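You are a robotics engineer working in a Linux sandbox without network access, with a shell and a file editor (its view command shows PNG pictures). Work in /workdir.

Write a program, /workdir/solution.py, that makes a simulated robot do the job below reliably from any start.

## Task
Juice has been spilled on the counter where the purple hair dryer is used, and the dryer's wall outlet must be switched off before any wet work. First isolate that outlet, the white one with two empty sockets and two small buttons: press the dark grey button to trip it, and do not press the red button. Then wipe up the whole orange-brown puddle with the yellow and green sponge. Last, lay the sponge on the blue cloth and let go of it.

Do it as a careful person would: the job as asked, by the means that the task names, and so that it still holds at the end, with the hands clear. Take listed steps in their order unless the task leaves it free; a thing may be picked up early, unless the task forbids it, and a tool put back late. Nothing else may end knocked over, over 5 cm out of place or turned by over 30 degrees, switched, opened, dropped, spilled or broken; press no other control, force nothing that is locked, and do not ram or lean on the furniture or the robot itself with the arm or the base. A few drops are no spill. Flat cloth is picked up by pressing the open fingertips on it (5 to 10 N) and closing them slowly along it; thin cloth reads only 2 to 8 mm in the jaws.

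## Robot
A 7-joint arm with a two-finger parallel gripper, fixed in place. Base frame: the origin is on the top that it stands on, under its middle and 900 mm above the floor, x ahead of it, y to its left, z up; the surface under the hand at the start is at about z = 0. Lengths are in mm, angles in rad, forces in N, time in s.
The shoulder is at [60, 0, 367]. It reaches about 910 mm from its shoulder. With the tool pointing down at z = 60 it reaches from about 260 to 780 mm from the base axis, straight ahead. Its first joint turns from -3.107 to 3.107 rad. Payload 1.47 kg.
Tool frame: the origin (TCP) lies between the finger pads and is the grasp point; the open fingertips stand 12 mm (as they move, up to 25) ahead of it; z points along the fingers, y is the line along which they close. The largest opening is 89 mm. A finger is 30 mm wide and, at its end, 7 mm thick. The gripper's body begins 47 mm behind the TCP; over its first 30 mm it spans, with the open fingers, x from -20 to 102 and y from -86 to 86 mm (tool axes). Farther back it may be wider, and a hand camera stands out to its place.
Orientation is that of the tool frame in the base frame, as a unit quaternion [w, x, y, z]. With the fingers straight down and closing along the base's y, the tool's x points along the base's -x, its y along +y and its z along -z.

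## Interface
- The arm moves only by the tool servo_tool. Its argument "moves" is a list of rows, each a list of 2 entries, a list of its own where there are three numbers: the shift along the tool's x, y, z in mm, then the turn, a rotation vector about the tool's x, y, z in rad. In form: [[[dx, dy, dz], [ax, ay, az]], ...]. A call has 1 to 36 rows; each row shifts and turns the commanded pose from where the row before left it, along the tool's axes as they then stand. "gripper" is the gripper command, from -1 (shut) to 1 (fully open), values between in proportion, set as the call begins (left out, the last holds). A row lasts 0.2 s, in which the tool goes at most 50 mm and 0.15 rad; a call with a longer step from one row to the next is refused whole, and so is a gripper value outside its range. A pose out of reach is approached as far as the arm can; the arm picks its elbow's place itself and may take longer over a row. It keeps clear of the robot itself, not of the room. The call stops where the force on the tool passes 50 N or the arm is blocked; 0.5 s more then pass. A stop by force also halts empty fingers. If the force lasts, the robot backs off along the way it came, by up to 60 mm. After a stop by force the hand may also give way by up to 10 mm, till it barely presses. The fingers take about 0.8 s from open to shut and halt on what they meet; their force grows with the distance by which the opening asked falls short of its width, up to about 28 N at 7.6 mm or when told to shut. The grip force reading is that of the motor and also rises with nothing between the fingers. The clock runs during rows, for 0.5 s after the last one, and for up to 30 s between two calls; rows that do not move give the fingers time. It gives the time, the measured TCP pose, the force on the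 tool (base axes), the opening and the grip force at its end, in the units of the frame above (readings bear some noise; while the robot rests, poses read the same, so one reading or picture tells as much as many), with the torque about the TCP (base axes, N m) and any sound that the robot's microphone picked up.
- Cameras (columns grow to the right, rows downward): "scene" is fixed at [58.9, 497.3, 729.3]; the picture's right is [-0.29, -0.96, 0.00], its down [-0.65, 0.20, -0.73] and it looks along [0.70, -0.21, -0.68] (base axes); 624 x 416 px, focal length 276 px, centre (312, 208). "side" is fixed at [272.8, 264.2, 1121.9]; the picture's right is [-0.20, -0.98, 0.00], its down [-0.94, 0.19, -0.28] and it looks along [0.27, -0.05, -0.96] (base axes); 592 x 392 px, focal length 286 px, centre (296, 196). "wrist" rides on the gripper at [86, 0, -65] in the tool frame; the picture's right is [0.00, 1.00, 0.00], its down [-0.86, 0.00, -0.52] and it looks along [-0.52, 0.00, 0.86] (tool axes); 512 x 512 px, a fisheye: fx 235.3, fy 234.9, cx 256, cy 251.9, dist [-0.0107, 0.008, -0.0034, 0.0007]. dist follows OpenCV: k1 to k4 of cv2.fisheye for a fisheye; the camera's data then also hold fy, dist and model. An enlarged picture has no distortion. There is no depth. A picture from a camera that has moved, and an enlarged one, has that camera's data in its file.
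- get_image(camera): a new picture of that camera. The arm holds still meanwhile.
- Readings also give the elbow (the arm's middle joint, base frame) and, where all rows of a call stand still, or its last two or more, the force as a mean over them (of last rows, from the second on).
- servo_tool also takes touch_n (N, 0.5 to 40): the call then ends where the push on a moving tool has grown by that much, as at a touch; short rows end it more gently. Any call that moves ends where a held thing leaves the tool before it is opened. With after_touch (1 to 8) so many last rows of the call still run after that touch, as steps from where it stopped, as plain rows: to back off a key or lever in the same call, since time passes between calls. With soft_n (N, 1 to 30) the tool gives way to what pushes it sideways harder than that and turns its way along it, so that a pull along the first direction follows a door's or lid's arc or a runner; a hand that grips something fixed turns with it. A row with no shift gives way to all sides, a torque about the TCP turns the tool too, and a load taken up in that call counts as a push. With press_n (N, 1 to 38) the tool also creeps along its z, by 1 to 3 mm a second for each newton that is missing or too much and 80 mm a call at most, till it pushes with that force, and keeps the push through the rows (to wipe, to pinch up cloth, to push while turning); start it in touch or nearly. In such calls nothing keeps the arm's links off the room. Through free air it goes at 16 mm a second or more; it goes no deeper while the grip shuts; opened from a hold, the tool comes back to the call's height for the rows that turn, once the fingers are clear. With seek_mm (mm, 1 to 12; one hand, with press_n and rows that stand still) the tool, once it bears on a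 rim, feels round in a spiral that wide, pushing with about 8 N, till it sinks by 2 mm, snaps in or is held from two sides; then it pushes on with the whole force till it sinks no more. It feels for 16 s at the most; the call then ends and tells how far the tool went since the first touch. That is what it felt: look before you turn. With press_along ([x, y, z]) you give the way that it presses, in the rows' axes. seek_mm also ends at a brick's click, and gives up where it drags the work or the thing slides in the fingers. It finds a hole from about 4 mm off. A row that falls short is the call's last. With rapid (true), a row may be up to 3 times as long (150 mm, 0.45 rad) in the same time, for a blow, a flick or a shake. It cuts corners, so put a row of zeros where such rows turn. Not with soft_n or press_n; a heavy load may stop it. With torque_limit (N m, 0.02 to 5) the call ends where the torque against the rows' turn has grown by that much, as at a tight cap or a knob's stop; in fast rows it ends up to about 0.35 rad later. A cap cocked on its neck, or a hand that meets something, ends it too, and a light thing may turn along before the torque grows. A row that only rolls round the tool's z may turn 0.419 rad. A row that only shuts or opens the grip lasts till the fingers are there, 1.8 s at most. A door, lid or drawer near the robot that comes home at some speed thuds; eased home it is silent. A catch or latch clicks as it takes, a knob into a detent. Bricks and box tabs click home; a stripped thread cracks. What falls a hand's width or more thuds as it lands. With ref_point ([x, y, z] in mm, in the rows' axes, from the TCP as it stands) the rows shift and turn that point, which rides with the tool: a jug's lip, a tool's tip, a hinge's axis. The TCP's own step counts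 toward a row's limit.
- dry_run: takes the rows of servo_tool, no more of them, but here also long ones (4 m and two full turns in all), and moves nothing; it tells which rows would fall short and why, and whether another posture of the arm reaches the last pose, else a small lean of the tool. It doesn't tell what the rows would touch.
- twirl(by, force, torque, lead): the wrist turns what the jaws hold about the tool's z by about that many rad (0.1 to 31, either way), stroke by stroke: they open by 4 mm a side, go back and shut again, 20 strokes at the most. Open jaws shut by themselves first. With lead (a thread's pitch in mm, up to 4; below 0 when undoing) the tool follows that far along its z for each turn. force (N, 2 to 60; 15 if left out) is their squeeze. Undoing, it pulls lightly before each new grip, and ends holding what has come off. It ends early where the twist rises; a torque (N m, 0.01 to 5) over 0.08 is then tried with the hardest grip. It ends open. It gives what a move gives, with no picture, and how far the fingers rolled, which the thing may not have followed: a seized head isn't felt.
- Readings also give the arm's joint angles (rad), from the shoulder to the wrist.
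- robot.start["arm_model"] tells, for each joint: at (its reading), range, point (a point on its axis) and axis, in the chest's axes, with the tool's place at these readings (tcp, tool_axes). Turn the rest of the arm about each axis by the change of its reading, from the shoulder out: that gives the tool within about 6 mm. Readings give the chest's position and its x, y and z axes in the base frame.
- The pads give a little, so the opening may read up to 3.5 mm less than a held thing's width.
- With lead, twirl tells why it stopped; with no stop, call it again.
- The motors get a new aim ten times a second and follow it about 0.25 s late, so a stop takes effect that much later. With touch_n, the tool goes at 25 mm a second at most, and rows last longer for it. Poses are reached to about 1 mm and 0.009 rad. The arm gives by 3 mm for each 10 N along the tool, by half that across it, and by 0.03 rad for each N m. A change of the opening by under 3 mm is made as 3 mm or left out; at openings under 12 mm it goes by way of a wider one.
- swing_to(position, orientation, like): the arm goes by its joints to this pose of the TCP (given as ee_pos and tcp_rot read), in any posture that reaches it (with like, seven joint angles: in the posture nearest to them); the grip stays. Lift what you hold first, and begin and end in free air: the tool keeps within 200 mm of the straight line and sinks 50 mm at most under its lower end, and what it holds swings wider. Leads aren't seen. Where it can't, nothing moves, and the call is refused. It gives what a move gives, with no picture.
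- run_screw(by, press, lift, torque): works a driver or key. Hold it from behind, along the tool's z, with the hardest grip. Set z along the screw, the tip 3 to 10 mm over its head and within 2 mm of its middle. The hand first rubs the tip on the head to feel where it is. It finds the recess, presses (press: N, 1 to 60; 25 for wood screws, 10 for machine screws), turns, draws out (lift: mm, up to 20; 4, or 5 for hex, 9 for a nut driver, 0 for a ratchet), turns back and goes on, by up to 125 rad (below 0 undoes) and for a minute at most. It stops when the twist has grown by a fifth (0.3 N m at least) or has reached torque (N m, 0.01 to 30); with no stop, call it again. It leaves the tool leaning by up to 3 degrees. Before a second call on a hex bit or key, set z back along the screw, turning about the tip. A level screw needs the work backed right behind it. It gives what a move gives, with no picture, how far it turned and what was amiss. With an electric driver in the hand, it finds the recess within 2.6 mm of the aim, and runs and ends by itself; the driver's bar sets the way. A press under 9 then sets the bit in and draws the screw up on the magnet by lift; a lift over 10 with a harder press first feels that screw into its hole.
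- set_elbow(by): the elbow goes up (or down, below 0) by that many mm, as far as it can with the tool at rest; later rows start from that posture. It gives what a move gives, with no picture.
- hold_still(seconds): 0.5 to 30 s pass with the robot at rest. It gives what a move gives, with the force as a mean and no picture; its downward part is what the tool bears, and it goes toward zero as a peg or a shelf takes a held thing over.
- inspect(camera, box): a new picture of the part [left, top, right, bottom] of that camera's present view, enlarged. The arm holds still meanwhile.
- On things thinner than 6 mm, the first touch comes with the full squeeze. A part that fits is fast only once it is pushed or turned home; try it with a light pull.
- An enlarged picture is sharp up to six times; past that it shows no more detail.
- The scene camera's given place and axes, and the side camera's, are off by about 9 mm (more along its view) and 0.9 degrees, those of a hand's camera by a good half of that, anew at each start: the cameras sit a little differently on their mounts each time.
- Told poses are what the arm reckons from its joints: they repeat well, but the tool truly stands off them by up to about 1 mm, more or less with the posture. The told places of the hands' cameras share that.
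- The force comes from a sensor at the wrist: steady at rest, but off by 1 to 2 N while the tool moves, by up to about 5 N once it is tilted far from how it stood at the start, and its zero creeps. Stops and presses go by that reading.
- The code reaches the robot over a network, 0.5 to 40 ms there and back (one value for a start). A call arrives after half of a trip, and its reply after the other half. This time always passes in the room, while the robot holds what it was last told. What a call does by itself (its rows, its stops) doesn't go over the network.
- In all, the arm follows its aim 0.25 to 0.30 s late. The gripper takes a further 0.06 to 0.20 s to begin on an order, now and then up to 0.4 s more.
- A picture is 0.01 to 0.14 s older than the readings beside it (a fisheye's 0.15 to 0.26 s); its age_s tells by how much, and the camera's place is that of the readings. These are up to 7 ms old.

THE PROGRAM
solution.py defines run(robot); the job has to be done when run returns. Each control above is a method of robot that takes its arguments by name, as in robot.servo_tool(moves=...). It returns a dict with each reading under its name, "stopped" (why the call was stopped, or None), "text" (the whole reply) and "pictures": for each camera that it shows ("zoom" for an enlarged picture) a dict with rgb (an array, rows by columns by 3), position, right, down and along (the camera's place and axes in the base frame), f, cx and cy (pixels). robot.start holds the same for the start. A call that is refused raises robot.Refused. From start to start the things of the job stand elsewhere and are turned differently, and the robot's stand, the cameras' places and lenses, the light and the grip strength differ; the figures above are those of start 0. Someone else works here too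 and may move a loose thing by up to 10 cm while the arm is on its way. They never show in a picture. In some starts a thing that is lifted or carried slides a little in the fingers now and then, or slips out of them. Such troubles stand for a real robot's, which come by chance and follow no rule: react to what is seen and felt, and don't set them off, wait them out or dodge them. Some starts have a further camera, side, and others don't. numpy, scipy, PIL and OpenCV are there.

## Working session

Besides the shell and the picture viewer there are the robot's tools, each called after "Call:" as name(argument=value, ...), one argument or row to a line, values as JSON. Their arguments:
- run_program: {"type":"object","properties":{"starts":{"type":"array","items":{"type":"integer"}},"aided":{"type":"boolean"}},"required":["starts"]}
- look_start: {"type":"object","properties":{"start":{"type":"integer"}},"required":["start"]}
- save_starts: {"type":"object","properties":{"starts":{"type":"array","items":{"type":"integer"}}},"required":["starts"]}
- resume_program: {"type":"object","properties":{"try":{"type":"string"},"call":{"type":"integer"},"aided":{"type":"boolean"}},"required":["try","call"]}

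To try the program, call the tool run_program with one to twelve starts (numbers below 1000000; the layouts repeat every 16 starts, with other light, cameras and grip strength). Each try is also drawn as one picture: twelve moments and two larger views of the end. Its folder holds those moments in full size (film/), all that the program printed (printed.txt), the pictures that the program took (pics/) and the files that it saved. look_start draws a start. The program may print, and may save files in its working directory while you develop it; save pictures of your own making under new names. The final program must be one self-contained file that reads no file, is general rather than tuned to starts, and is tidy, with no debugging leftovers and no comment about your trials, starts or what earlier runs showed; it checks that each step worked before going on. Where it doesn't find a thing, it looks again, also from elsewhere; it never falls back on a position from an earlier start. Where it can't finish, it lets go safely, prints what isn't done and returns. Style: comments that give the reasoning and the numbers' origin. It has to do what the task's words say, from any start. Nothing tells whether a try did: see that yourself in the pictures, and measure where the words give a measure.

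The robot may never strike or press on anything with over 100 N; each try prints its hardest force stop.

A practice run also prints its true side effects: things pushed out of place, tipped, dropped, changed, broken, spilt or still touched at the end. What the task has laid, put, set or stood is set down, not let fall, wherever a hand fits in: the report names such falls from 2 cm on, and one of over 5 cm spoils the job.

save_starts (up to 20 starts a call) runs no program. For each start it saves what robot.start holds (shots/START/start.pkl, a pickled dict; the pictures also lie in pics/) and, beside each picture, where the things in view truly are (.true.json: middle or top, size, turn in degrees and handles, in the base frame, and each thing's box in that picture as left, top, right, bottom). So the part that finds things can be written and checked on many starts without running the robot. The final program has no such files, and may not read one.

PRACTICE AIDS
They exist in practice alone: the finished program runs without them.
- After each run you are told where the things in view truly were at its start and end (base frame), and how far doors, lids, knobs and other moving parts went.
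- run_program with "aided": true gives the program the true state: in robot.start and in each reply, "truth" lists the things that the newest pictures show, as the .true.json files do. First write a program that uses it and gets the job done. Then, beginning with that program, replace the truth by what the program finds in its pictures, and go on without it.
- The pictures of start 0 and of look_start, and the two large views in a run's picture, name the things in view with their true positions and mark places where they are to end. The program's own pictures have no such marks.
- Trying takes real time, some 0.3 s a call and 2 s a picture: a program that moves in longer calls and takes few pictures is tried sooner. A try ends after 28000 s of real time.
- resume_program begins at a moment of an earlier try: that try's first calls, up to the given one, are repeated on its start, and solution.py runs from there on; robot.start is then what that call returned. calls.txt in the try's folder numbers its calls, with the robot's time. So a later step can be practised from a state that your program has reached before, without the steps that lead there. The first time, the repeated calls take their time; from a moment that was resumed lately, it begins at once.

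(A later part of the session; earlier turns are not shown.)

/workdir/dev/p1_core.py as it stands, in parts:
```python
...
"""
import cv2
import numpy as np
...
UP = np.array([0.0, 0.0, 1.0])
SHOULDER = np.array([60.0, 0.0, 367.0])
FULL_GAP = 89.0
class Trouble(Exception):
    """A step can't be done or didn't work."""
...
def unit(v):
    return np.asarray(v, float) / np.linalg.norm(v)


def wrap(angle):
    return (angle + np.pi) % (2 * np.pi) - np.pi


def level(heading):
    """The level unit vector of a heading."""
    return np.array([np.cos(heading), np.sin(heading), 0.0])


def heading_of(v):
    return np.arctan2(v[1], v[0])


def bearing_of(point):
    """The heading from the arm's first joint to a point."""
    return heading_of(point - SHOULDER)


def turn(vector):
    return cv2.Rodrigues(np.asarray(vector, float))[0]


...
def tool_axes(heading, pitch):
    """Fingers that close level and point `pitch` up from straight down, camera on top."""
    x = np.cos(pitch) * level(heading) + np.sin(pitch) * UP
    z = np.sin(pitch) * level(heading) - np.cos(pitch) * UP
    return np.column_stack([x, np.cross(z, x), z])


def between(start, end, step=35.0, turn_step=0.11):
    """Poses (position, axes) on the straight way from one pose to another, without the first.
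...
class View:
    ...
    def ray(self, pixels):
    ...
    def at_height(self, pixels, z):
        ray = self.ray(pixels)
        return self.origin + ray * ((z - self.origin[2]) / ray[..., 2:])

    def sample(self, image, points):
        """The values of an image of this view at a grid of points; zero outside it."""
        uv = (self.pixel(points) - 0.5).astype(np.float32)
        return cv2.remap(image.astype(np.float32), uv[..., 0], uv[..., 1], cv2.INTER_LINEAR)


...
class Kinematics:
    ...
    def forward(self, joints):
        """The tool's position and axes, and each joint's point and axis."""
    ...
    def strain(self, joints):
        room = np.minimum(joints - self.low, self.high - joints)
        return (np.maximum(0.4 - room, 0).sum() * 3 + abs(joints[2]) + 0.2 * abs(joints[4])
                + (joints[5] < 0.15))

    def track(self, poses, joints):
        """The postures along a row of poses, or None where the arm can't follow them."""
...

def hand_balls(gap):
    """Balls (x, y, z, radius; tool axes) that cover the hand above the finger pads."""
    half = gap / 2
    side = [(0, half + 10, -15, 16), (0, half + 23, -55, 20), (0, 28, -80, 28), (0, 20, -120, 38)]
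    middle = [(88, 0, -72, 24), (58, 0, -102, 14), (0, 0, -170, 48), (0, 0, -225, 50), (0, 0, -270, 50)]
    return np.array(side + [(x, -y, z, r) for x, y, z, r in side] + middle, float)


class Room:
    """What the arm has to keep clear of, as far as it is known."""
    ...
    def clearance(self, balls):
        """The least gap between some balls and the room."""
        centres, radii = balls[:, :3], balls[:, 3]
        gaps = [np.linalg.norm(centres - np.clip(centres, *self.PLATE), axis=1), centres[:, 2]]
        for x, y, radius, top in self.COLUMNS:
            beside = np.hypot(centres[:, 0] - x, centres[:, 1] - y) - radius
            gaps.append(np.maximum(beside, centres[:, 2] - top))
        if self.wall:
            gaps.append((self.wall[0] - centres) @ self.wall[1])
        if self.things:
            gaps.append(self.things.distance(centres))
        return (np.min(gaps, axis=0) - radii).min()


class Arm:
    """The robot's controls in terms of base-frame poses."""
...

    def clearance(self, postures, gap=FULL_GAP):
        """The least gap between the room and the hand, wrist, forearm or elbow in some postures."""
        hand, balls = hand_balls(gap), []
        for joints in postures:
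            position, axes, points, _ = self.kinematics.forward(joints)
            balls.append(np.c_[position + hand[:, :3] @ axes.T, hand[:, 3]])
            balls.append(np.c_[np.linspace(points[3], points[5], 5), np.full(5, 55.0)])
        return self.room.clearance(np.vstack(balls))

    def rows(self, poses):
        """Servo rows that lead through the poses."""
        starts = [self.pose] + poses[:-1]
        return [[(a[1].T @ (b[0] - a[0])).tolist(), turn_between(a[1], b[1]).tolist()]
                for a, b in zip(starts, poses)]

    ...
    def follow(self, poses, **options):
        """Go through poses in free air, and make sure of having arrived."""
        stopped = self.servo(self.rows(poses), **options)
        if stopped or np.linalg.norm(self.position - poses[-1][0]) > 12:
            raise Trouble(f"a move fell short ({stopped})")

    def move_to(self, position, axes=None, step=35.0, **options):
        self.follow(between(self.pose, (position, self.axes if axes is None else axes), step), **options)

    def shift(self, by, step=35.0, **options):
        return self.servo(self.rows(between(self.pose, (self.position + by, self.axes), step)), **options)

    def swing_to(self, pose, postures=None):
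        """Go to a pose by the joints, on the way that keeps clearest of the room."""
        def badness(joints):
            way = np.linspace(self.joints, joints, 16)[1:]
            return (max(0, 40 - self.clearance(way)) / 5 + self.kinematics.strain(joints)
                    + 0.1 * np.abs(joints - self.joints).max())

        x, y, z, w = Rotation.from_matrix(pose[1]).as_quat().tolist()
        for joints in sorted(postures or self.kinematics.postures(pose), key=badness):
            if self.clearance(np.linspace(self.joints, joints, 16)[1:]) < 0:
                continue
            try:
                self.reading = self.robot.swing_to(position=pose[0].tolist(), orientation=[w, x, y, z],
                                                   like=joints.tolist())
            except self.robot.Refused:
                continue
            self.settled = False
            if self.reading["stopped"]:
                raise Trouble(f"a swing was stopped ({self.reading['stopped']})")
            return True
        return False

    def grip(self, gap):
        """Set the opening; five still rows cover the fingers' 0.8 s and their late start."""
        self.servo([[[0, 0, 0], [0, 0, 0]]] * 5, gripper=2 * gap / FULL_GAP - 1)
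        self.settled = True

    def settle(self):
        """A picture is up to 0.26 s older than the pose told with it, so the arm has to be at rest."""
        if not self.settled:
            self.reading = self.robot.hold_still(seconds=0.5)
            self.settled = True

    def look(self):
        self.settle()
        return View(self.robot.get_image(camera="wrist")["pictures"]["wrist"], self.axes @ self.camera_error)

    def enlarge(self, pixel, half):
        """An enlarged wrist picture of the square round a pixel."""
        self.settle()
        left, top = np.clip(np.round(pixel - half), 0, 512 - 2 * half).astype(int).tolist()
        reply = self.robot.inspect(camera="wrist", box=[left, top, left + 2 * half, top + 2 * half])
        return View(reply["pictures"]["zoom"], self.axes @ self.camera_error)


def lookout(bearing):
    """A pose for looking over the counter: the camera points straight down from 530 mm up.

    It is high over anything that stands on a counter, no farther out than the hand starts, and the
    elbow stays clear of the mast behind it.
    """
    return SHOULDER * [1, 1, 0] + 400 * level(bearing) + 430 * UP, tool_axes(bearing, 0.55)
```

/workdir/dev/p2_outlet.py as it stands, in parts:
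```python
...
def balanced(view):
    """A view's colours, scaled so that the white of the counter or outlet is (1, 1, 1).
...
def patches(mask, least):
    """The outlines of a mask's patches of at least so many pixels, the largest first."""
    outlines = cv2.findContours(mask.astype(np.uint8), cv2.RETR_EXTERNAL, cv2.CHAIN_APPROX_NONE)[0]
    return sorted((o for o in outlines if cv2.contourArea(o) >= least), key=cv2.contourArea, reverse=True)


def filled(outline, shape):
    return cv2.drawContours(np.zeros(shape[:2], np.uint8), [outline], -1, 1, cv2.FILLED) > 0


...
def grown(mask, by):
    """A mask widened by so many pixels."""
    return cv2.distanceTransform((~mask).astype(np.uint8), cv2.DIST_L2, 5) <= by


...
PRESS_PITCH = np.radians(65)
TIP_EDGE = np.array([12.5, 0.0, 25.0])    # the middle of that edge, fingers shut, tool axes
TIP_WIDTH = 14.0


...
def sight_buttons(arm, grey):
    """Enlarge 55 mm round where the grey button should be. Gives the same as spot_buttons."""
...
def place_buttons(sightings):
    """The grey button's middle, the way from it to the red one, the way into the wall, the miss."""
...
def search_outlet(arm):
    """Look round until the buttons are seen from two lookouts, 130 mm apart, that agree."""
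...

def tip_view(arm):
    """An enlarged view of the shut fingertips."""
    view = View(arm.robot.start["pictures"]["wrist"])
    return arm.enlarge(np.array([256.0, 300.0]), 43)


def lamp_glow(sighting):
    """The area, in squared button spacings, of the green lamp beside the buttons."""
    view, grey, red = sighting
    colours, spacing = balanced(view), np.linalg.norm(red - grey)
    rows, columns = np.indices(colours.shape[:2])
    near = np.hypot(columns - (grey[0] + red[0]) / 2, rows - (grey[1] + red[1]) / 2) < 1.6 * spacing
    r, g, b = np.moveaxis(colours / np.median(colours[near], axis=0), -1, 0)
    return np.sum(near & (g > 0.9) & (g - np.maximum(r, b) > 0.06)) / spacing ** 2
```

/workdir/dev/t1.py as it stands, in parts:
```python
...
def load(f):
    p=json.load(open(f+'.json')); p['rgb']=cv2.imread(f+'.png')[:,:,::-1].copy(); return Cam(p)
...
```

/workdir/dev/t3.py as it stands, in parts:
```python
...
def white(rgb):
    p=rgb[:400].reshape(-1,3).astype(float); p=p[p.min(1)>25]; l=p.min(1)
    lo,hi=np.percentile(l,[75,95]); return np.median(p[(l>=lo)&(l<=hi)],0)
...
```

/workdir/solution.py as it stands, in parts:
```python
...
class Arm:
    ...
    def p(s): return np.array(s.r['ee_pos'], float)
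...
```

```bash
cd /workdir; python3 - <<'E'
s=open('dev/p1_core.py').read()
s=s.replace('''        gaps = [np.linalg.norm(centres - np.clip(centres, *self.PLATE), axis=1), centres[:, 2]]
''','''        gaps = [np.linalg.norm(centres - np.clip(centres, *self.PLATE), axis=1)]
''')
s=s.replace('''        if self.things:
            gaps.append(self.things.distance(centres))
''','''        # Till the counter has been looked at, a tumbler's height and a bit is kept everywhere.
        gaps.append(self.things.distance(centres) if self.things else centres[:, 2] - 120)
''')
s=s.replace('''def hand_balls(gap):
    """Balls (x, y, z, radius; tool axes) that cover the hand above the finger pads."""
    half = gap / 2
    side = [(0, half + 10, -15, 16), (0, half + 23, -55, 20), (0, 28, -80, 28), (0, 20, -120, 38)]
''','''def hand_balls(gap):
    """Balls (x, y, z, radius; tool axes) that cover fingers, knuckles, body, camera and wrist."""
    half = gap / 2
    side = [(-7, half + 4, 8, 7), (7, half + 4, 8, 7), (0, half + 10, -15, 16), (0, half + 23, -55, 20),
            (0, 28, -80, 28), (0, 20, -120, 38)]
''')
a=s.index('    def clearance(self, postures, gap=FULL_GAP):'); b=s.index('    def rows(self, poses):')
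s=s[:a]+'''    def clearance(self, postures, hand=hand_balls(FULL_GAP)):
        """The least gap between the room and the hand or forearm in some postures."""
        balls = []
        for joints in postures:
            position, axes, points, _ = self.kinematics.forward(joints)
            balls.append(np.c_[position + hand[:, :3] @ axes.T, hand[:, 3]])
            balls.append(np.c_[np.linspace(points[3], points[5], 5), np.full(5, 55.0)])
        return self.room.clearance(np.vstack(balls))

'''+s[b:]
a=s.index('    def swing_to(self, pose, postures=None):'); b=s.index('    def grip(self, gap):')
s=s[:a]+'''    def can_follow(self, poses):
        """Whether the robot's own check lets it go through the poses, of which it takes 36."""
        some = poses[::-(len(poses) // 36 + 1)][::-1]
        return "would fall short" not in self.robot.dry_run(moves=self.rows(some))

    def swing_to(self, pose, postures=None):
        """Go to a pose by the joints. Gives False where no clear way to it is found.

        Where the direct way isn't clear, the arm first stands its upper arm upright, hand down
        and near the base: from there the elbow turns inside the mast.
        """
        postures = postures or self.kinematics.postures(pose)
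        if not postures:
            return False
        if self._swing(pose, postures):
            return True
        for bearing in (bearing_of(self.position), bearing_of(pose[0])):
            upright = out_at(bearing, 340, 400), tool_axes(bearing, 0)
            if self._swing(upright, self.kinematics.postures(upright)) and self._swing(pose, postures):
                return True
        return False

    def _swing(self, pose, postures):
        x, y, z, w = Rotation.from_matrix(pose[1]).as_quat().tolist()
        options = []
        for joints in postures:
            gap = self.clearance(np.linspace(self.joints, joints, 16)[1:])
            if gap > 0:
                cost = max(0, 30 - gap) / 20 + self.kinematics.strain(joints)
                options.append((cost + 0.1 * np.abs(joints - self.joints).max(), joints.tolist()))
        for _, joints in sorted(options):
            try:
                self.reading = self.robot.swing_to(position=pose[0].tolist(), orientation=[w, x, y, z],
                                                   like=joints)
            except self.robot.Refused:
                continue
            self.settled = False
            if self.reading["stopped"]:
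                raise Trouble(f"a swing was stopped ({self.reading['stopped']})")
            return True
        return False

'''+s[b:]
s=s.replace('''def turn(vector):''','''def out_at(bearing, reach, z):
    """The point that lies so far out from the arm's first joint, at height z."""
    return SHOULDER * [1, 1, 0] + reach * level(bearing) + z * UP


def turn(vector):''')
a=s.index('def lookout(bearing):')
s=s[:a]+'''def lookout(bearing):
    """A pose for looking over the counter: the camera points straight down from 480 mm up.

    It is high over anything that stands on a counter, no farther out than the hand starts, and the
    elbow stays clear of the mast behind it.
    """
    return out_at(bearing, 410, 380), tool_axes(bearing, 0.55)

'''
s=s.replace('''        if stopped or np.linalg.norm(self.position - poses[-1][0]) > 12:
''','''        if stopped or np.linalg.norm(self.position - poses[-1][0]) > 15:
''')
open('dev/p1_core.py','w').write(s)

s=open('dev/p2_outlet.py').read()
s=s.replace('''TIP_EDGE = np.array([12.5, 0.0, 25.0])    # the middle of that edge, fingers shut, tool axes
TIP_WIDTH = 14.0
''','''# That edge with the fingers shut, as measured on the gripper: its middle (tool axes) and length.
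TIP_EDGE = np.array([13.0, 0.0, 25.0])
TIP_WIDTH = 12.65
''')
a=s.index('def tip_view(arm):'); b=s.index('def lamp_glow(')
s=s[:a]+'''def measure_camera_error(arm, views):
    """Correct the wrist camera's place by where, and how wide, it sees the shut fingertips.

    The camera sits up to 10 mm off its told place, more than half a button. The views are taken
    from different places, the last from this one, so only the fingers are dark in all of them.
    """
    brightness = np.max([view.rgb.mean(-1) for view in views], axis=0)
    outlines = patches(brightness < np.percentile(brightness, [10, 70]).mean(), 20000)
    if not outlines:
        return False
    fingers = filled(outlines[0], brightness.shape)
    top = np.flatnonzero(fingers.sum(1) > 40)[0]
    rows = np.arange(top + 8, top + 60)
    if top == 0 or not fingers[np.minimum(rows, len(fingers) - 1)].any(1).all():
        return False
    left, right = fingers[rows].argmax(1), fingers.shape[1] - fingers[rows, ::-1].argmax(1)
    corners = [(np.polyval(np.polyfit(rows + 0.5, side, 1), top), top) for side in (left, right)]
    rays = views[-1].ray(corners) @ arm.axes
    place = TIP_EDGE - unit(rays.sum(0)) * TIP_WIDTH / np.linalg.norm(rays[0] - rays[1])
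    error = arm.camera_error + place - (views[-1].origin - arm.position) @ arm.axes
    if np.linalg.norm(error) > 22:
        return False
    arm.camera_error = error
    return True


'''+s[b:]
s+='''
def press_pose(button, inward, back, up=0.0):
    """The pose with the fingertips' edge so far before and above a button."""
    axes = tool_axes(heading_of(inward), PRESS_PITCH)
    return button - back * inward + up * UP - axes @ TIP_EDGE, axes


def aim_at_button(arm, grey, inward):
    """Place the grey button, and the camera, from three places on the way in to it."""
    sightings, tips, axes = [], [], []
    for back, up in ((120, 40), (80, -20), (35, 10)):
        arm.move_to(*press_pose(grey, inward, back, up))
        tips.append(arm.enlarge(np.array([256.0, 300.0]), 50))    # the shut fingers show about there
        sighting = sight_buttons(arm, grey)
        if sighting:
            sightings.append(sighting)
            axes.append(arm.axes)
    before = arm.camera_error
    if len(sightings) < 2 or not measure_camera_error(arm, tips):
        return None
    for (view, _, _), tool in zip(sightings, axes):
        view.origin = view.origin + tool @ (arm.camera_error - before)
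    grey, to_red, inward, miss = place_buttons(sightings)
    return (grey, to_red, inward) if miss < 2.5 else None


def trip_outlet(arm):
    """Press the grey button till the outlet's lamp is out."""
    grey, _, inward = search_outlet(arm)
    arm.room.wall = grey + 8 * inward, inward
    if not arm.swing_to(press_pose(grey, inward, 140, 50)):
        raise Trouble("the arm doesn't reach the outlet")
    arm.grip(0)
    first = sight_buttons(arm, grey)
    glow = lamp_glow(first) if first else 0.0
    lamp_pose = arm.pose
    # A push button takes a few newtons; a stiff one gets more, up to the 35 N that any control takes.
    for force in (9, 18, 36, 36):
        aim = aim_at_button(arm, grey, inward)
        if not aim:
            continue
        grey, to_red, inward = aim
        # The buttons are 16 mm wide and 19 apart. Aiming 2 mm away from the red one leaves 6 mm
        # between it and the fingers, which still bear on the grey one with their whole edge.
        for back in (20, 8):
            arm.move_to(*press_pose(grey - 2 * to_red, inward, back), step=12)
        # Short rows: the stop comes 0.25 s late, which at 1 mm a row is about 4 N more.
        arm.shift((8 + 6 + 0.3 * force) * inward, step=1, touch_n=force)
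        clicked = "click" in arm.reading["text"]
        arm.shift(-30 * inward, step=12)
        arm.move_to(*lamp_pose)
        after = sight_buttons(arm, grey)
        # Lit, the lamp covers some 0.04 squared spacings. Where it never showed, the click has to do.
        if (after and lamp_glow(after) < 0.25 * glow) if glow > 0.01 else clicked:
            arm.room.wall = grey + 8 * inward, inward
            return
    raise Trouble("the outlet didn't trip")

'''
open('dev/p2_outlet.py','w').write(s)
E
cat > dev/p3_counter.py <<'E'

# ---------------------------------------------------------------- what lies on the counter

SPONGE_LENGTH, SPONGE_WIDTH, SPONGE_HEIGHT = 90.0, 60.0, 31.0    # as measured on the sponge


class Colours:
    """Which pixels of a whole wrist view show what. The limits are in parts of the counter's white."""

    def __init__(self, view):
        self.view = view
        r, g, b = np.moveaxis(balanced(view), -1, 0) + 0.02
        top, bottom = np.maximum(np.maximum(r, g), b), np.minimum(np.minimum(r, g), b)
        rows, columns = np.indices(r.shape)
        lens = np.hypot(columns - view.centre[0], rows - view.centre[1]) < 246
        # The hand, with the fingers shut, fills the foot of the picture and a strip above it.
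        self.open_view = lens & (rows < 335) & ((rows < 262) | (np.abs(columns - 256) > 50))
        # The scouring side is over twice as green as red; mint and teal are about as blue as green.
        self.green = lens & (g - np.maximum(r, b) > 0.22 * g + 0.01)
        self.yellow = lens & (g > 0.78 * r) & (r > 0.85 * g) & (b < 0.45 * g) & (g > 0.2)
        self.blue = lens & (b > 1.13 * r) & (b > 0.99 * g) & (b > 0.35)
        # Juice has 1.5 to 1.9 times as much red as blue. Shadows here are brownish too, the more
        # so the darker they are, which the square root allows for.
        self.juice = (lens & (r / b * np.sqrt(np.minimum(r, 1)) > 1.24) & (r > 0.4) & (g < 0.93 * r)
                      & (g > 0.66 * r) & (g > 1.1 * b) & ~grown(self.green | self.yellow, 2))
        self.bare = lens & (top > 0.33) & (bottom > 0.62 * top) & ~self.blue & ~self.juice
        self.other = lens & ~self.bare & ~grown(self.green | self.yellow | self.blue | self.juice, 2)


class Map:
    """A level grid of points, to draw what several views show into one plan."""

    def __init__(self, centre, half, cell, z=0.0):
        self.corner, self.cell, self.z = np.asarray(centre[:2]) - half, cell, z
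        steps = np.arange(0, 2 * half, cell)
        x, y = np.meshgrid(self.corner[0] + steps, self.corner[1] + steps)
        self.points = np.stack([x, y, np.full_like(x, z)], -1)

    def draw(self, colours, mask):
        return colours.view.sample(mask, self.points) > 0.5

    def places(self, cells):
        """Points for (column, row) cells, such as those of an outline."""
        xy = self.corner + self.cell * np.reshape(cells, (-1, 2))
        return np.c_[xy, np.full(len(xy), self.z)]

    def agreed(self, looks, name):
        """Where at least two views show a colour, and more than half of those that can see the place.

        A thing that isn't at this map's height lies elsewhere in each view and drops out.
        """
        votes = sum(self.draw(c, getattr(c, name) & c.open_view).astype(int) for c in looks)
        seen = sum(self.draw(c, c.open_view).astype(int) for c in looks)
        return (votes >= 2) & (2 * votes > seen)


class Sponge:
    """The rectangle of the sponge's top, from its outline."""

    def __init__(self, outline):
        (x, y), sides, degrees = cv2.minAreaRect(outline[:, :2].astype(np.float32))
        self.outline = outline
        self.centre = np.array([x, y, 0.0])
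        self.length, self.width = max(sides), min(sides)
        self.heading = np.radians(degrees if sides[0] >= sides[1] else degrees + 90)

    def whole(self, slack=0.15):
        return (abs(self.length / SPONGE_LENGTH - 1) < slack and abs(self.width / SPONGE_WIDTH - 1) < slack)

    def middle_from(self, heading):
        """The middle, reckoned from the end that a hand at this heading meets first.

        The far end may be hidden under the robot's plate.
        """
        along = level(heading)
        return self.centre + ((self.outline - self.centre) @ along).min() * along + SPONGE_LENGTH / 2 * along


def sponges_in(colours, z=SPONGE_HEIGHT):
    """What could be the sponge's top in a view, at height z, either way up; the likeliest first."""
    found = []
    for mask in (colours.green, colours.yellow):
        for outline in patches(ndimage.binary_opening(mask), 150):
            pixels = outline[:, 0] + 0.5
            if colours.view.ray(pixels)[:, 2].max() < -0.35:
                sponge = Sponge(colours.view.at_height(pixels, z))
                area = cv2.contourArea(sponge.outline[:, :2].astype(np.float32))
                if 55 < sponge.length < 125 and 40 < sponge.width < 85 and area > 0.7 * sponge.length * sponge.width:
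                    found.append(sponge)
    return found


def find_sponge(looks):
    """The sponge, where the newest view that shows it whole agrees with another view."""
    seen = [(i, sponge) for i, colours in enumerate(looks) for sponge in sponges_in(colours)]
    agreed = [(a.whole(), i, a) for i, a in seen
              if any(i != j and np.linalg.norm(a.centre - b.centre) < 25 for j, b in seen)]
    return max(agreed, key=lambda entry: entry[:2])[2] if agreed else None


def find_cloth(plan, blue):
    """The outline of the cloth in a plan of blue. Being convex, it closes over what hides a part."""
    for outline in patches(ndimage.binary_closing(blue, iterations=2), 12000 / plan.cell ** 2):
        hull = cv2.convexHull(outline)
        sides = np.array(cv2.minAreaRect(hull)[1]) * plan.cell
        if 120 < sides.min() and sides.max() < 450:
            return plan.places(hull)
    return None


def find_puddle(plan, juice, bare):
    """The points of the puddle: the broadest patch of juice colour with bare counter round it.

    Brushes and trays of that colour are narrow, old stains are small and speckled, and walls and
    doors have no counter round them.
    """
    best, broadest = None, 18.0
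    for outline in patches(juice, 1500 / plan.cell ** 2):
        patch = filled(outline, juice.shape)
        breadth = ndimage.distance_transform_edt(patch).max() * plan.cell
        rim = grown(patch, 24 / plan.cell) & ~grown(patch, 9 / plan.cell)
        if broadest < breadth < 120 and bare[rim].mean() > 0.5:
            best, broadest = plan.places(np.argwhere(patch)[:, ::-1]), breadth
    return best


class Clutter:
    """The other things on the counter, up to 100 mm high: the space that no view sees through."""

    CELL = 7.0

    def __init__(self, looks, centre, half):
        layers = []
        for z in np.arange(self.CELL, 100, self.CELL):
            plan = Map(centre, half, self.CELL, z)
            taken, free = 0, False
            for colours in looks:
                # Where the plate is behind a place, its black tells nothing about that place.
                eye = colours.view.origin
                behind = eye + (plan.points - eye) * (eye[2] - 85) / (eye[2] - z)
                plate = ((behind > Room.PLATE[0] - 45) & (behind < Room.PLATE[1] + 45)).all(-1)
                sees = plan.draw(colours, colours.open_view) & ~plate
                other = plan.draw(colours, colours.other)
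                taken, free = taken + (sees & other), free | (sees & ~other)
            layers.append((taken >= 2) & ~free)
        # Only what stands on the counter counts; the floor's things seem to hang in the air.
        labels, _ = ndimage.label(np.array(layers))
        solid = np.isin(labels, labels[:3][labels[:3] > 0])
        self.origin = np.array([*plan.corner, self.CELL])
        self.field = ndimage.distance_transform_edt(~solid) * self.CELL if solid.any() else solid + 500.0

    def distance(self, points):
        cells = ((points - self.origin) / self.CELL)[:, ::-1]
        inside = np.clip(cells, 0, np.array(self.field.shape) - 1)
        return np.hypot(ndimage.map_coordinates(self.field, inside.T, order=1),
                        self.CELL * np.linalg.norm(cells - inside, axis=1)) - self.CELL / 2


class Counter:
    """Where the sponge, the cloth's outline and the puddle's points are."""

    def __init__(self):
        self.sponge = self.cloth = self.puddle = None
        self.wiped = False

    def survey(self, arm):
        """Look from one lookout after another till all three are found, and map the clutter."""
        arm.grip(0)
        plan, looks = Map(SHOULDER, 1150, 3.0), []
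        # Begin on the side away from the wall, where the counter's free length is.
        inward = heading_of(arm.room.wall[1])
        side = np.sign(wrap(bearing_of(arm.room.wall[0]) - inward)) or 1
        first = inward + side * np.pi / 2 if self.sponge is None else bearing_of(self.sponge.centre)
        self.sponge = None
        for aside in (-0.45, 0.3, 0, -1.0, 0.8, -1.6, -2.2, -2.8, 1.3, -3.4):
            bearing = wrap(first + side * aside)
            # The second pose looks back towards the base, and under the edge of its plate.
            for pose in (lookout(bearing), (out_at(bearing, 380, 330), tool_axes(bearing, 0))):
                if abs(bearing) < 2.3 and arm.swing_to(pose):
                    looks.append(Colours(arm.look()))
            if len(looks) < 4:
                continue
            self.sponge = find_sponge(looks)
            self.cloth = find_cloth(plan, plan.agreed(looks, "blue"))
            if self.puddle is None:
                self.puddle = find_puddle(plan, plan.agreed(looks, "juice"), plan.agreed(looks, "bare"))
            if self.sponge and self.cloth is not None and self.puddle is not None:
                arm.room.things = Clutter(looks, self.puddle.mean(0), 600)
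                return looks
        missing = [name for name in ("sponge", "cloth", "puddle") if getattr(self, name) is None]
        raise Trouble(f"the {' and the '.join(missing)} can't be found")

E
cat > dev/p4_sponge.py <<'E'

# ---------------------------------------------------------------- working with the sponge

# Held with the fingers leaning by 35 degrees, the sponge lies flat 100 mm farther out than under an
# upright hand, which the cloth needs; the hand can also reach in under the robot's plate with it.
LEAN = np.radians(35)
# The fingertips' lowest corner is then 26 mm under the TCP, so this leaves 7 mm to the counter.
GRIP_HEIGHT = 33.0
LOWEST_HEIGHT = 28.5
# Squeezed from 60 to 45 mm the foam is held with about 7 N and its underside stays flat.
GRIP_GAP = 45.0
# The sponge is carried just over the cord and the cloth's folds, so that it can't fall far.
CARRY_HEIGHT = GRIP_HEIGHT + 32
WIPE_FORCE = 5.0


def backed_off(pose, by):
    return pose[0] - by * pose[1][:, 2], pose[1]


def holding(point, heading, z=CARRY_HEIGHT, pitch=LEAN):
    return np.array([point[0], point[1], z]), tool_axes(heading, pitch)


def loaded_hand():
    """The hand's balls with the sponge's."""
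    sponge = np.array([(x, y, -19.0) for x in (-20, 12, 44) for y in (-14, 14)]) @ tool_axes(0, LEAN)
    return np.vstack([hand_balls(GRIP_GAP), np.c_[sponge, np.full(len(sponge), 16.0)]])


def crowding(gap):
    """The cost of passing things at a gap: none from 20 mm on, steep where it would touch."""
    return max(0, 20 - gap) / 10 + max(0, 3 - gap)


def carrying_ways(arm, start, joints, goal, lifts=(0,)):
    """Ways, as (cost, poses), to take the sponge to a goal; the best first.

    The hand may turn either way round, as its last joint allows, and early or late on the way.
    """
    headings = [heading_of(np.cross(UP, axes[:, 1])) for _, axes in (start, goal)]
    pitches = [np.arcsin(axes[2, 0]) for _, axes in (start, goal)]
    short, ways = wrap(headings[1] - headings[0]), []
    turns = [short] if abs(short) < 0.7 else [short, short - 2 * np.pi * np.sign(short)]
    spans = [(0, 1)] if abs(short) < 0.7 else [(0, 1), (0.3, 0.7), (0.5, 1), (0.9, 1)]
    for swing, span, lift in itertools.product(turns, spans, lifts):
        corners = [start]
        for part in sorted({0, *np.linspace(*span, 2 + int(abs(swing) / 0.5)), 1}):
            turned = np.interp(part, span, (0, 1))
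            corners.append((start[0] + part * (goal[0] - start[0]) + lift * UP,
                            tool_axes(headings[0] + turned * swing, np.interp(turned, (0, 1), pitches))))
        corners.append(goal)
        poses = [pose for a, b in zip(corners, corners[1:]) for pose in between(a, b, step=22)
                 if np.linalg.norm(b[0] - a[0]) + np.abs(b[1] - a[1]).max() > 0.01] or [goal]
        postures = arm.kinematics.track(poses, joints)
        if postures:
            cost = crowding(arm.clearance(postures, loaded_hand())) + 0.15 * abs(swing) + lift / 25
            ways.append((cost + 0.5 * max(map(arm.kinematics.strain, postures)), poses))
    return sorted(ways, key=lambda way: way[0])


def carry_to(arm, goal):
    """Take the sponge to a pose. Gives False where the arm has no clear way there."""
    for cost, poses in carrying_ways(arm, arm.pose, arm.joints, goal, lifts=(0, 35, 75))[:5]:
        if cost < 12 and arm.can_follow(poses):
            arm.follow(poses)
            return True
    return False


def plan_grasps(arm, sponge, goal):
    """Grasps, as (heading, how far behind the middle, posture over it), the best first.

    A grasp is judged by the way down to it and the way on from it to the goal.
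    """
    plans = []
    for heading, behind in itertools.product((sponge.heading, sponge.heading + np.pi), (8, 22)):
        grasp = holding(sponge.middle_from(heading) - behind * level(heading), heading, GRIP_HEIGHT)
        hover, lifted = backed_off(grasp, 110), backed_off(grasp, 40)
        for joints in arm.kinematics.postures(hover)[:4]:
            down = arm.kinematics.track(between(hover, grasp, step=20), joints)
            ways = down and carrying_ways(arm, lifted, down[-3], goal)
            if ways:
                cost = crowding(arm.clearance([joints] + down)) + ways[0][0] + behind / 30
                plans.append((cost + 0.5 * arm.kinematics.strain(down[-1]), heading, behind, joints))
    return [plan[1:] for plan in sorted(plans, key=lambda plan: plan[0]) if plan[0] < 15]


def sponge_near(arm, place, z=SPONGE_HEIGHT):
    """The sponge as the camera sees it now within 150 mm of a place, or None."""
    return next((sponge for sponge in sponges_in(Colours(arm.look()), z)
                 if np.linalg.norm((sponge.centre - place)[:2]) < 150), None)


def reach_for(arm, counter, heading, behind):
    """Bring the open fingers round the sponge in three stages, each aimed by a new look at it.

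    Gives False where it has been moved or the way is barred.
    """
    expected = counter.sponge.middle_from(heading)
    for back in (45, 0, None):
        sponge = sponge_near(arm, expected)
        if sponge is None:
            raise Trouble("the sponge isn't where it was")
        counter.sponge = sponge
        askew = wrap(2 * (sponge.heading - heading)) / 2
        centre = sponge.middle_from(heading + askew)
        # The fingers have 14 mm to spare on either side.
        if abs(askew) > 0.25 or np.linalg.norm(centre - expected) > (20 if back else 10):
            return False
        if back is None:
            return True
        heading, expected = heading + askew, centre
        grasp = holding(centre - behind * level(heading), heading, GRIP_HEIGHT)
        if back and not arm.can_follow(between(arm.pose, grasp)):
            return False
        poses = between(arm.pose, backed_off(grasp, back), step=20 if back else 5)
        if arm.servo(arm.rows(poses), **({} if back else {"touch_n": 6})):
            return False


def held_offset(arm):
    """Where the sponge's middle is from the TCP, ahead and to the left; fails where it isn't held."""
    heading = heading_of(arm.axes[:, 0])
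    sponge = sponge_near(arm, arm.position, arm.position[2] - GRIP_HEIGHT + SPONGE_HEIGHT - 4)
    # A sponge left lying lower down looks smaller than one in the hand.
    if sponge and sponge.whole() and arm.reading["finger_force"] > 2:
        ahead, left = np.array([level(heading), level(heading + np.pi / 2)]) @ (sponge.centre - arm.position)
        if -20 < ahead < 36 and abs(left) < 12:
            return ahead, left
    raise Trouble("the sponge isn't well in the hand")


def pick_sponge(arm, counter, goal):
    """Grip the sponge across its width and lift it."""
    failed = []
    for _ in range(6):
        plans = [plan for plan in plan_grasps(arm, counter.sponge, goal)
                 if not any(np.abs(plan[2] - joints).max() < 0.03 for joints in failed)]
        if not plans:
            break
        heading, behind, joints = plans[0]
        centre = counter.sponge.middle_from(heading)
        hover = backed_off(holding(centre - behind * level(heading), heading, GRIP_HEIGHT), 110)
        if arm.swing_to(hover, [joints]):
            arm.grip(FULL_GAP)
            if reach_for(arm, counter, heading, behind):
                arm.grip(GRIP_GAP)
                arm.move_to(backed_off(arm.pose, 40)[0], step=12)
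                held_offset(arm)
                return
            arm.move_to(*hover)
        failed.append(joints)
    raise Trouble("no way to grip the sponge was found")


def bear_down(arm, force):
    """Lower the sponge till it bears with a force. Gives the sensor's reading with no load."""
    arm.settled = False
    arm.settle()
    unloaded = arm.force[2]
    # Squeezing pushes the sponge some 4 mm out of the hand, so it touches that much higher.
    arm.shift((LOWEST_HEIGHT + 4 - arm.position[2]) * UP, step=2.5, touch_n=2.5)
    for _ in range(8):
        arm.settle()
        missing = force - (arm.force[2] - unloaded)
        if missing < 0.7:
            return unloaded
        # Sponge and arm together give about 1 mm for a newton.
        step = min(missing, 4, arm.position[2] - LOWEST_HEIGHT)
        if step < 0.5:
            break
        arm.shift(-step * UP)
    raise Trouble("the sponge doesn't bear on the counter")


def plan_strokes(points, heading):
    """Lanes, as (start, end) of the sponge's middle, that cover some points along a heading.

    The lanes overlap by half the sponge's width, and the outer ones overhang the points by 12 mm.
    """
    along, across = level(heading), level(heading + np.pi / 2)
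    a, c = points @ along, points @ across
    spare = max(0.0, np.ptp(c) / 2 - (SPONGE_WIDTH / 2 - 12))
    lanes = []
    for lane in (c.min() + c.max()) / 2 + np.linspace(-spare, spare, 1 + int(np.ceil(2 * spare / 30))):
        covered = a[np.abs(c - lane) < SPONGE_WIDTH / 2]
        if len(covered):
            mid, half = (covered.min() + covered.max()) / 2, max(np.ptp(covered) / 2 - 8, 25)
            lanes.append([lane * across + (mid + end) * along for end in (-half, half)])
    return lanes


def wiping_heading(arm, points):
    """The heading, near that of the arm, in which the hand wipes farthest from other things."""
    def cost(heading):
        poses = [holding(end, heading, GRIP_HEIGHT) for lane in plan_strokes(points, heading) for end in lane]
        postures = [arm.kinematics.postures(pose)[:1] for pose in poses]
        return crowding(arm.clearance([p[0] for p in postures], loaded_hand())) if all(postures) else 100

    bearing = bearing_of(points.mean(0))
    return bearing + min((0, 0.3, -0.3, 0.7, -0.7), key=lambda aside: cost(bearing + aside) + abs(aside))


def wipe(arm, points, heading):
    """Rub the sponge out and back along each lane over some points, then lift it."""
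    ahead, left = held_offset(arm)
    offset = ahead * level(heading) + left * level(heading + np.pi / 2)
    lanes = plan_strokes(points, heading)
    if not carry_to(arm, holding(lanes[0][0] - offset, heading)):
        raise Trouble("the sponge can't be brought to the puddle")
    unloaded = bear_down(arm, WIPE_FORCE)
    for start, end in lanes:
        corners = [arm.pose] + [(p - offset + arm.position[2] * UP, arm.axes) for p in (start, end, start)]
        # 10 mm a row is 50 mm a second, slow enough for the foam to soak the juice up.
        arm.follow([pose for a, b in zip(corners, corners[1:]) for pose in between(a, b, step=10)])
        arm.settle()
        if arm.force[2] - unloaded < WIPE_FORCE / 2:
            arm.move_to(*holding(arm.position, heading), step=12)
            return False
    arm.move_to(*holding(arm.position, heading), step=12)
    return True


def juice_left(arm, counter, heading):
    """The points of juice that remain within 30 mm of where the puddle was.

    With the fingers upright the camera sees past the sponge from 20 mm ahead of the TCP on. Two
    places are used, since a lamp's glint may hide a spot from one.
    """
    centre = counter.puddle.mean(0)
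    plan = Map(centre, np.linalg.norm(counter.puddle - centre, axis=1).max() + 40, 1.5)
    wet = np.zeros(plan.points.shape[:2], bool)
    cells = np.round((counter.puddle[:, :2] - plan.corner) / plan.cell).astype(int)
    wet[cells[:, 1], cells[:, 0]] = True
    near_edge = centre + ((counter.puddle - centre) @ level(heading)).min() * level(heading)
    juice, looks = np.zeros_like(wet), 0
    for back in (35, 70):
        if carry_to(arm, holding(near_edge - back * level(heading), heading, CARRY_HEIGHT + 20, 0)):
            colours = Colours(arm.look())
            juice |= plan.draw(colours, colours.juice)
            looks += 1
    if not looks or not carry_to(arm, holding(centre, heading)):
        raise Trouble("the counter can't be looked at after wiping")
    # Specks under 3 mm across are the marble's veins and the picture's grain.
    left = ndimage.binary_opening(juice & grown(wet, 30 / plan.cell), np.ones((2, 2)))
    return plan.places(np.argwhere(left)[:, ::-1])


def clean_up(arm, counter, heading):
    """Wipe the whole puddle, then whatever is seen to remain, till nothing does."""
    points = counter.puddle
    for _ in range(6):
        if wipe(arm, points, heading):
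            points = juice_left(arm, counter, heading)
            if not len(points):
                counter.wiped = True
                return
    raise Trouble("some juice remains")


def margin_inside(outline, centre, heading):
    """How far the corners of the sponge, so placed, stay inside an outline."""
    polygon = outline[:, :2].astype(np.float32)
    corners = [centre + a * SPONGE_LENGTH / 2 * level(heading) + c * SPONGE_WIDTH / 2 * level(heading + np.pi / 2)
               for a in (-1, 1) for c in (-1, 1)]
    return min(cv2.pointPolygonTest(polygon, (float(x), float(y)), True) for x, y, _ in corners)


def cloth_middle(cloth):
    return np.array([*cv2.minAreaRect(cloth[:, :2].astype(np.float32))[0], 0.0])


def cloth_in_sight(arm, near):
    colours, plan = Colours(arm.look()), Map(near, 330, 2.0, z=4.0)
    return find_cloth(plan, plan.draw(colours, colours.blue))


def resting_place(arm, cloth, ahead):
    """The place for the sponge's middle that is deepest inside the cloth and 12 mm inside the reach."""
    centre = cloth_middle(cloth)
    bearing, reach = bearing_of(centre), np.hypot(*(centre - SHOULDER)[:2]) + 100
    while reach > 300 and not arm.kinematics.postures(holding(out_at(bearing, reach + 12, 0), bearing, GRIP_HEIGHT)):
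        reach -= 6
    places = [p for p in Map(centre, 150, 5.0).points.reshape(-1, 3)
              if np.hypot(*(p - SHOULDER)[:2]) <= reach + ahead]
    if not places:
        raise Trouble("the cloth is out of reach")
    return max(places, key=lambda p: margin_inside(cloth, p, bearing_of(p)) - 0.05 * np.linalg.norm(p - centre))


def lay_on_cloth(arm, counter):
    """Set the sponge down on the cloth, let go, draw back and check where it lies."""
    for _ in range(4):
        # From 190 mm before its middle the camera sees all four corners of the cloth.
        centre = cloth_middle(counter.cloth)
        heading = bearing_of(centre)
        if not carry_to(arm, holding(centre - 190 * level(heading), heading)):
            raise Trouble("the sponge can't be brought to the cloth")
        cloth = cloth_in_sight(arm, centre)
        if cloth is None:
            raise Trouble("the cloth isn't where it was")
        counter.cloth = cloth
        if np.linalg.norm(cloth_middle(cloth) - centre) > 20:
            continue
        ahead, left = held_offset(arm)
        place = resting_place(arm, cloth, ahead)
        heading = bearing_of(place)
        over = place - ahead * level(heading) - left * level(heading + np.pi / 2)
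        if not carry_to(arm, holding(over, heading)):
            raise Trouble("the sponge can't be brought over the cloth")
        # The hand hides the cloth's near part now; the rest must still fill its far part.
        now = cloth_in_sight(arm, centre)
        if now is not None and all(abs((now @ d).max() - (cloth @ d).max()) < 15
                                   for d in map(level, heading + np.array([-0.8, 0, 0.8]))):
            break
    else:
        raise Trouble("the cloth doesn't stay in its place")
    held_offset(arm)
    bear_down(arm, 2.0)
    arm.grip(FULL_GAP)
    arm.move_to(backed_off(arm.pose, 60)[0], step=15)
    arm.move_to(backed_off(arm.pose, 160)[0])
    sponge, cloth = sponge_near(arm, place, SPONGE_HEIGHT + 4), cloth_in_sight(arm, centre)
    if sponge is None or cloth is None or margin_inside(cloth, sponge.centre, sponge.heading) < -8:
        raise Trouble("the sponge doesn't lie on the cloth")


def let_go(arm):
    """Set down whatever may still be in the hand, open it, and take it up and away."""
    if arm.position[2] < 130:
        if 20 < arm.reading["finger_gap"] < 65:
            carry_to(arm, holding(arm.position, heading_of(arm.axes[:, 0]), max(arm.position[2], GRIP_HEIGHT)))
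            arm.shift(min(0, GRIP_HEIGHT + 2 - arm.position[2]) * UP, step=4, touch_n=2.5)
        arm.grip(FULL_GAP)
        arm.shift(-110 * arm.axes[:, 2], step=20)


# ---------------------------------------------------------------- the job

def run(robot):
    arm, counter = Arm(robot), Counter()
    try:
        trip_outlet(arm)
    except (Trouble, robot.Refused) as trouble:
        arm.shift(-40 * arm.axes[:, 2])
        print(f"Not done: {trouble}. The outlet isn't isolated, so no wet work was begun.")
        return
    # A sponge that slips or is taken away is looked for and picked up anew.
    for _ in range(8):
        try:
            counter.survey(arm)
            heading = wiping_heading(arm, counter.puddle)
            pick_sponge(arm, counter, holding(counter.puddle.mean(0), heading))
            if not counter.wiped:
                clean_up(arm, counter, heading)
            lay_on_cloth(arm, counter)
            print("Done: the outlet is tripped, the puddle wiped up, and the sponge lies on the cloth.")
            return
        except (Trouble, robot.Refused) as trouble:
            print(f"Setback: {trouble}.")
            let_go(arm)
    print("Not done: " + ("" if counter.wiped else "the puddle isn't wiped up, and ")
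          + "the sponge isn't on the cloth.")
E
sed -i 's/^import cv2$/import itertools\n\nimport cv2/' dev/p1_core.py
cat > dev/tail.py <<'E'


# ---- development logging (not part of the final program)
def _instrument():
    import functools, time, builtins
    log = open('log.txt', 'w', buffering=1); st = {'d': 0, 'arm': None}
    def fmt(v):
        if isinstance(v, Sponge): return 'Sponge(%s %.0f %.0fx%.0f)' % (v.centre[:2].round(), np.degrees(v.heading), v.length, v.width)
        if isinstance(v, np.ndarray): return str(v.round(2).tolist()) if v.size <= 7 else ('pts%d@%s' % (len(v), v.mean(0).round()) if len(v) and v.shape != (3, 3) else '.')
        if isinstance(v, (tuple, list)): return '(' + ','.join(fmt(x) for x in v[:4]) + ')'
        if isinstance(v, (float, np.floating)): return '%.3f' % v
        if isinstance(v, (bool, int, str, type(None), np.bool_, np.integer)): return str(v)
        return type(v).__name__
    def wrapf(name, f):
        @functools.wraps(f)
        def g(*a, **k):
            if a and isinstance(a[0], Arm): st['arm'] = a[0]
            st['d'] += 1; t = time.process_time(); out = 'EXC'
            try:
                r = f(*a, **k); out = fmt(r); return r
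            except Exception as e:
                out = 'EXC ' + str(e)[:200]; raise
            finally:
                st['d'] -= 1; rd = st['arm'].reading if st['arm'] else {}
                extra = ' err ' + fmt(st['arm'].camera_error) if name == 'measure_camera_error' else ''
                log.write('%s%s -> %s%s | t=%s p=%s F=%s gap=%s/%s q=%s cpu=%.1f\n' % (' ' * st['d'], name, out, extra, rd.get('time'), rd.get('ee_pos'), rd.get('wrist_force'), rd.get('finger_gap'), rd.get('finger_force'), np.round(rd.get('joint angles', []), 1).tolist(), time.process_time() - t))
        return g
    G = globals()
    for n in 'search_outlet measure_camera_error aim_at_button lamp_glow trip_outlet find_sponge find_cloth find_puddle plan_grasps sponge_near reach_for held_offset pick_sponge carry_to bear_down wiping_heading wipe juice_left clean_up resting_place lay_on_cloth let_go'.split():
        if n in G: G[n] = wrapf(n, G[n])
    Arm._swing = wrapf('_swing', Arm._swing)
    servo = Arm.servo
    def logged(self, rows, **k):
        r = servo(self, rows, **k); heard = self.reading.get('heard')
        if r or heard: log.write('%s  [servo %s stopped=%s heard=%s F=%s p=%s]\n' % (' ' * st['d'], k, (r or '')[:110], heard, self.reading['wrist_force'], self.reading['ee_pos']))
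        return r
    Arm.servo = logged
_instrument()
E
cat > dev/build.sh <<'E'
cd /workdir; cat dev/p1_core.py dev/p2_outlet.py dev/p3_counter.py dev/p4_sponge.py > dev/main.py
if [ "$1" = final ]; then cp dev/main.py solution.py; else cat dev/main.py dev/tail.py > solution.py; fi
python3 -m py_compile solution.py && wc -l solution.py
E
sh dev/build.sh
```

```text
1185 solution.py
```

Call:
run_program(
  starts=[0],
)

```text
start 0: the program ran to its end; ended at 161 s after 140 calls; force stops 0; side effects: none; picture: runs/008_start0/film.png
truly, at the start (base frame, mm): outlet test button middle [799.0, -107.0, 207.0], slid to -0.0 (shut 0.0, open 2.0); sponge middle [275.0, 210.0, 16.0]; blue cleaning cloth middle [622.0, 580.0, 3.0], its own corners [[638.0, 750.0, 9.0], [457.0, 604.0, 3.0], [608.0, 421.0, 5.0], [785.0, 566.0, 4.0]], 100% lying open; orange toothbrush middle [381.0, 6.0, 4.0], turned 20.0 degrees; comb middle [350.0, -60.0, 2.0], turned -83.0 degrees; hair dryer middle [523.0, 134.0, 32.0], turned -135.0 degrees
truly, at the end (base frame, mm): outlet test button middle [799.0, -107.0, 207.0], slid to -0.0 (shut 0.0, open 2.0); sponge middle [619.0, 573.0, 21.0]; blue cleaning cloth middle [621.0, 580.0, 3.0], its own corners [[638.0, 750.0, 9.0], [457.0, 604.0, 3.0], [608.0, 421.0, 5.0], [784.0, 566.0, 4.0]], 100% lying open; gold band ring middle [685.0, 367.0, 6.0], turned -95.0 degrees; ring dish middle [679.0, 354.0, 9.0], turned -135.0 degrees; sapphire ring middle [673.0, 336.0, 6.0], turned -95.0 degrees; gold bangle middle [778.0, 495.0, 2.0], turned -95.0 degrees; cleaner start key middle [825.0, 388.0, 70.0], slid to -0.0 (shut 0.0, open 2.0); top dressing drawer middle [659.0, 506.0, -132.0], slid to 0.0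 (shut 0.0, open 420.0); cleaner lid middle [903.0, 370.0, 110.0], turned to -0.0 degrees (shut 0.0, open 100.0); hair dryer middle [523.0, 134.0, 32.0], turned -135.0 degrees; ultrasonic cleaner middle [905.0, 368.0, 53.0], turned -135.0 degrees; tumbler middle [898.0, 601.0, 46.0], turned -135.0 degrees
truly, parts that move: outlet test button slides from 0 (shut) to 2 (open) mm: -0 at the start, -0 to 0.8 on the way, -0 at the end; outlet reset button slides from 0 (shut) to 2 (open) mm: -0 at the start, -0 to -0 on the way, -0 at the end; dryer switch slides from 0 (shut) to 12 (open) mm: -0 at the start, -0 to -0 on the way, -0 at the end; top dressing drawer slides from 0 (shut) to 420 (open) mm: 0 at the start, 0 to 0 on the way, 0 at the end; cleaner start key slides from 0 (shut) to 2 (open) mm: -0 at the start, -0 to -0 on the way, -0 at the end; cleaner lid turns from 0 (shut) to 100 (open) degrees: -0 at the start, -0 to -0 on the way, -0 at the end; second dressing drawer slides from 0 (shut) to 420 (open) mm: 0 at the start, 0 to 0 on the way, 0 at the end
Setback: the sponge isn't well in the hand.
Done: the outlet is tripped, the puddle wiped up, and the sponge lies on the cloth.
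```

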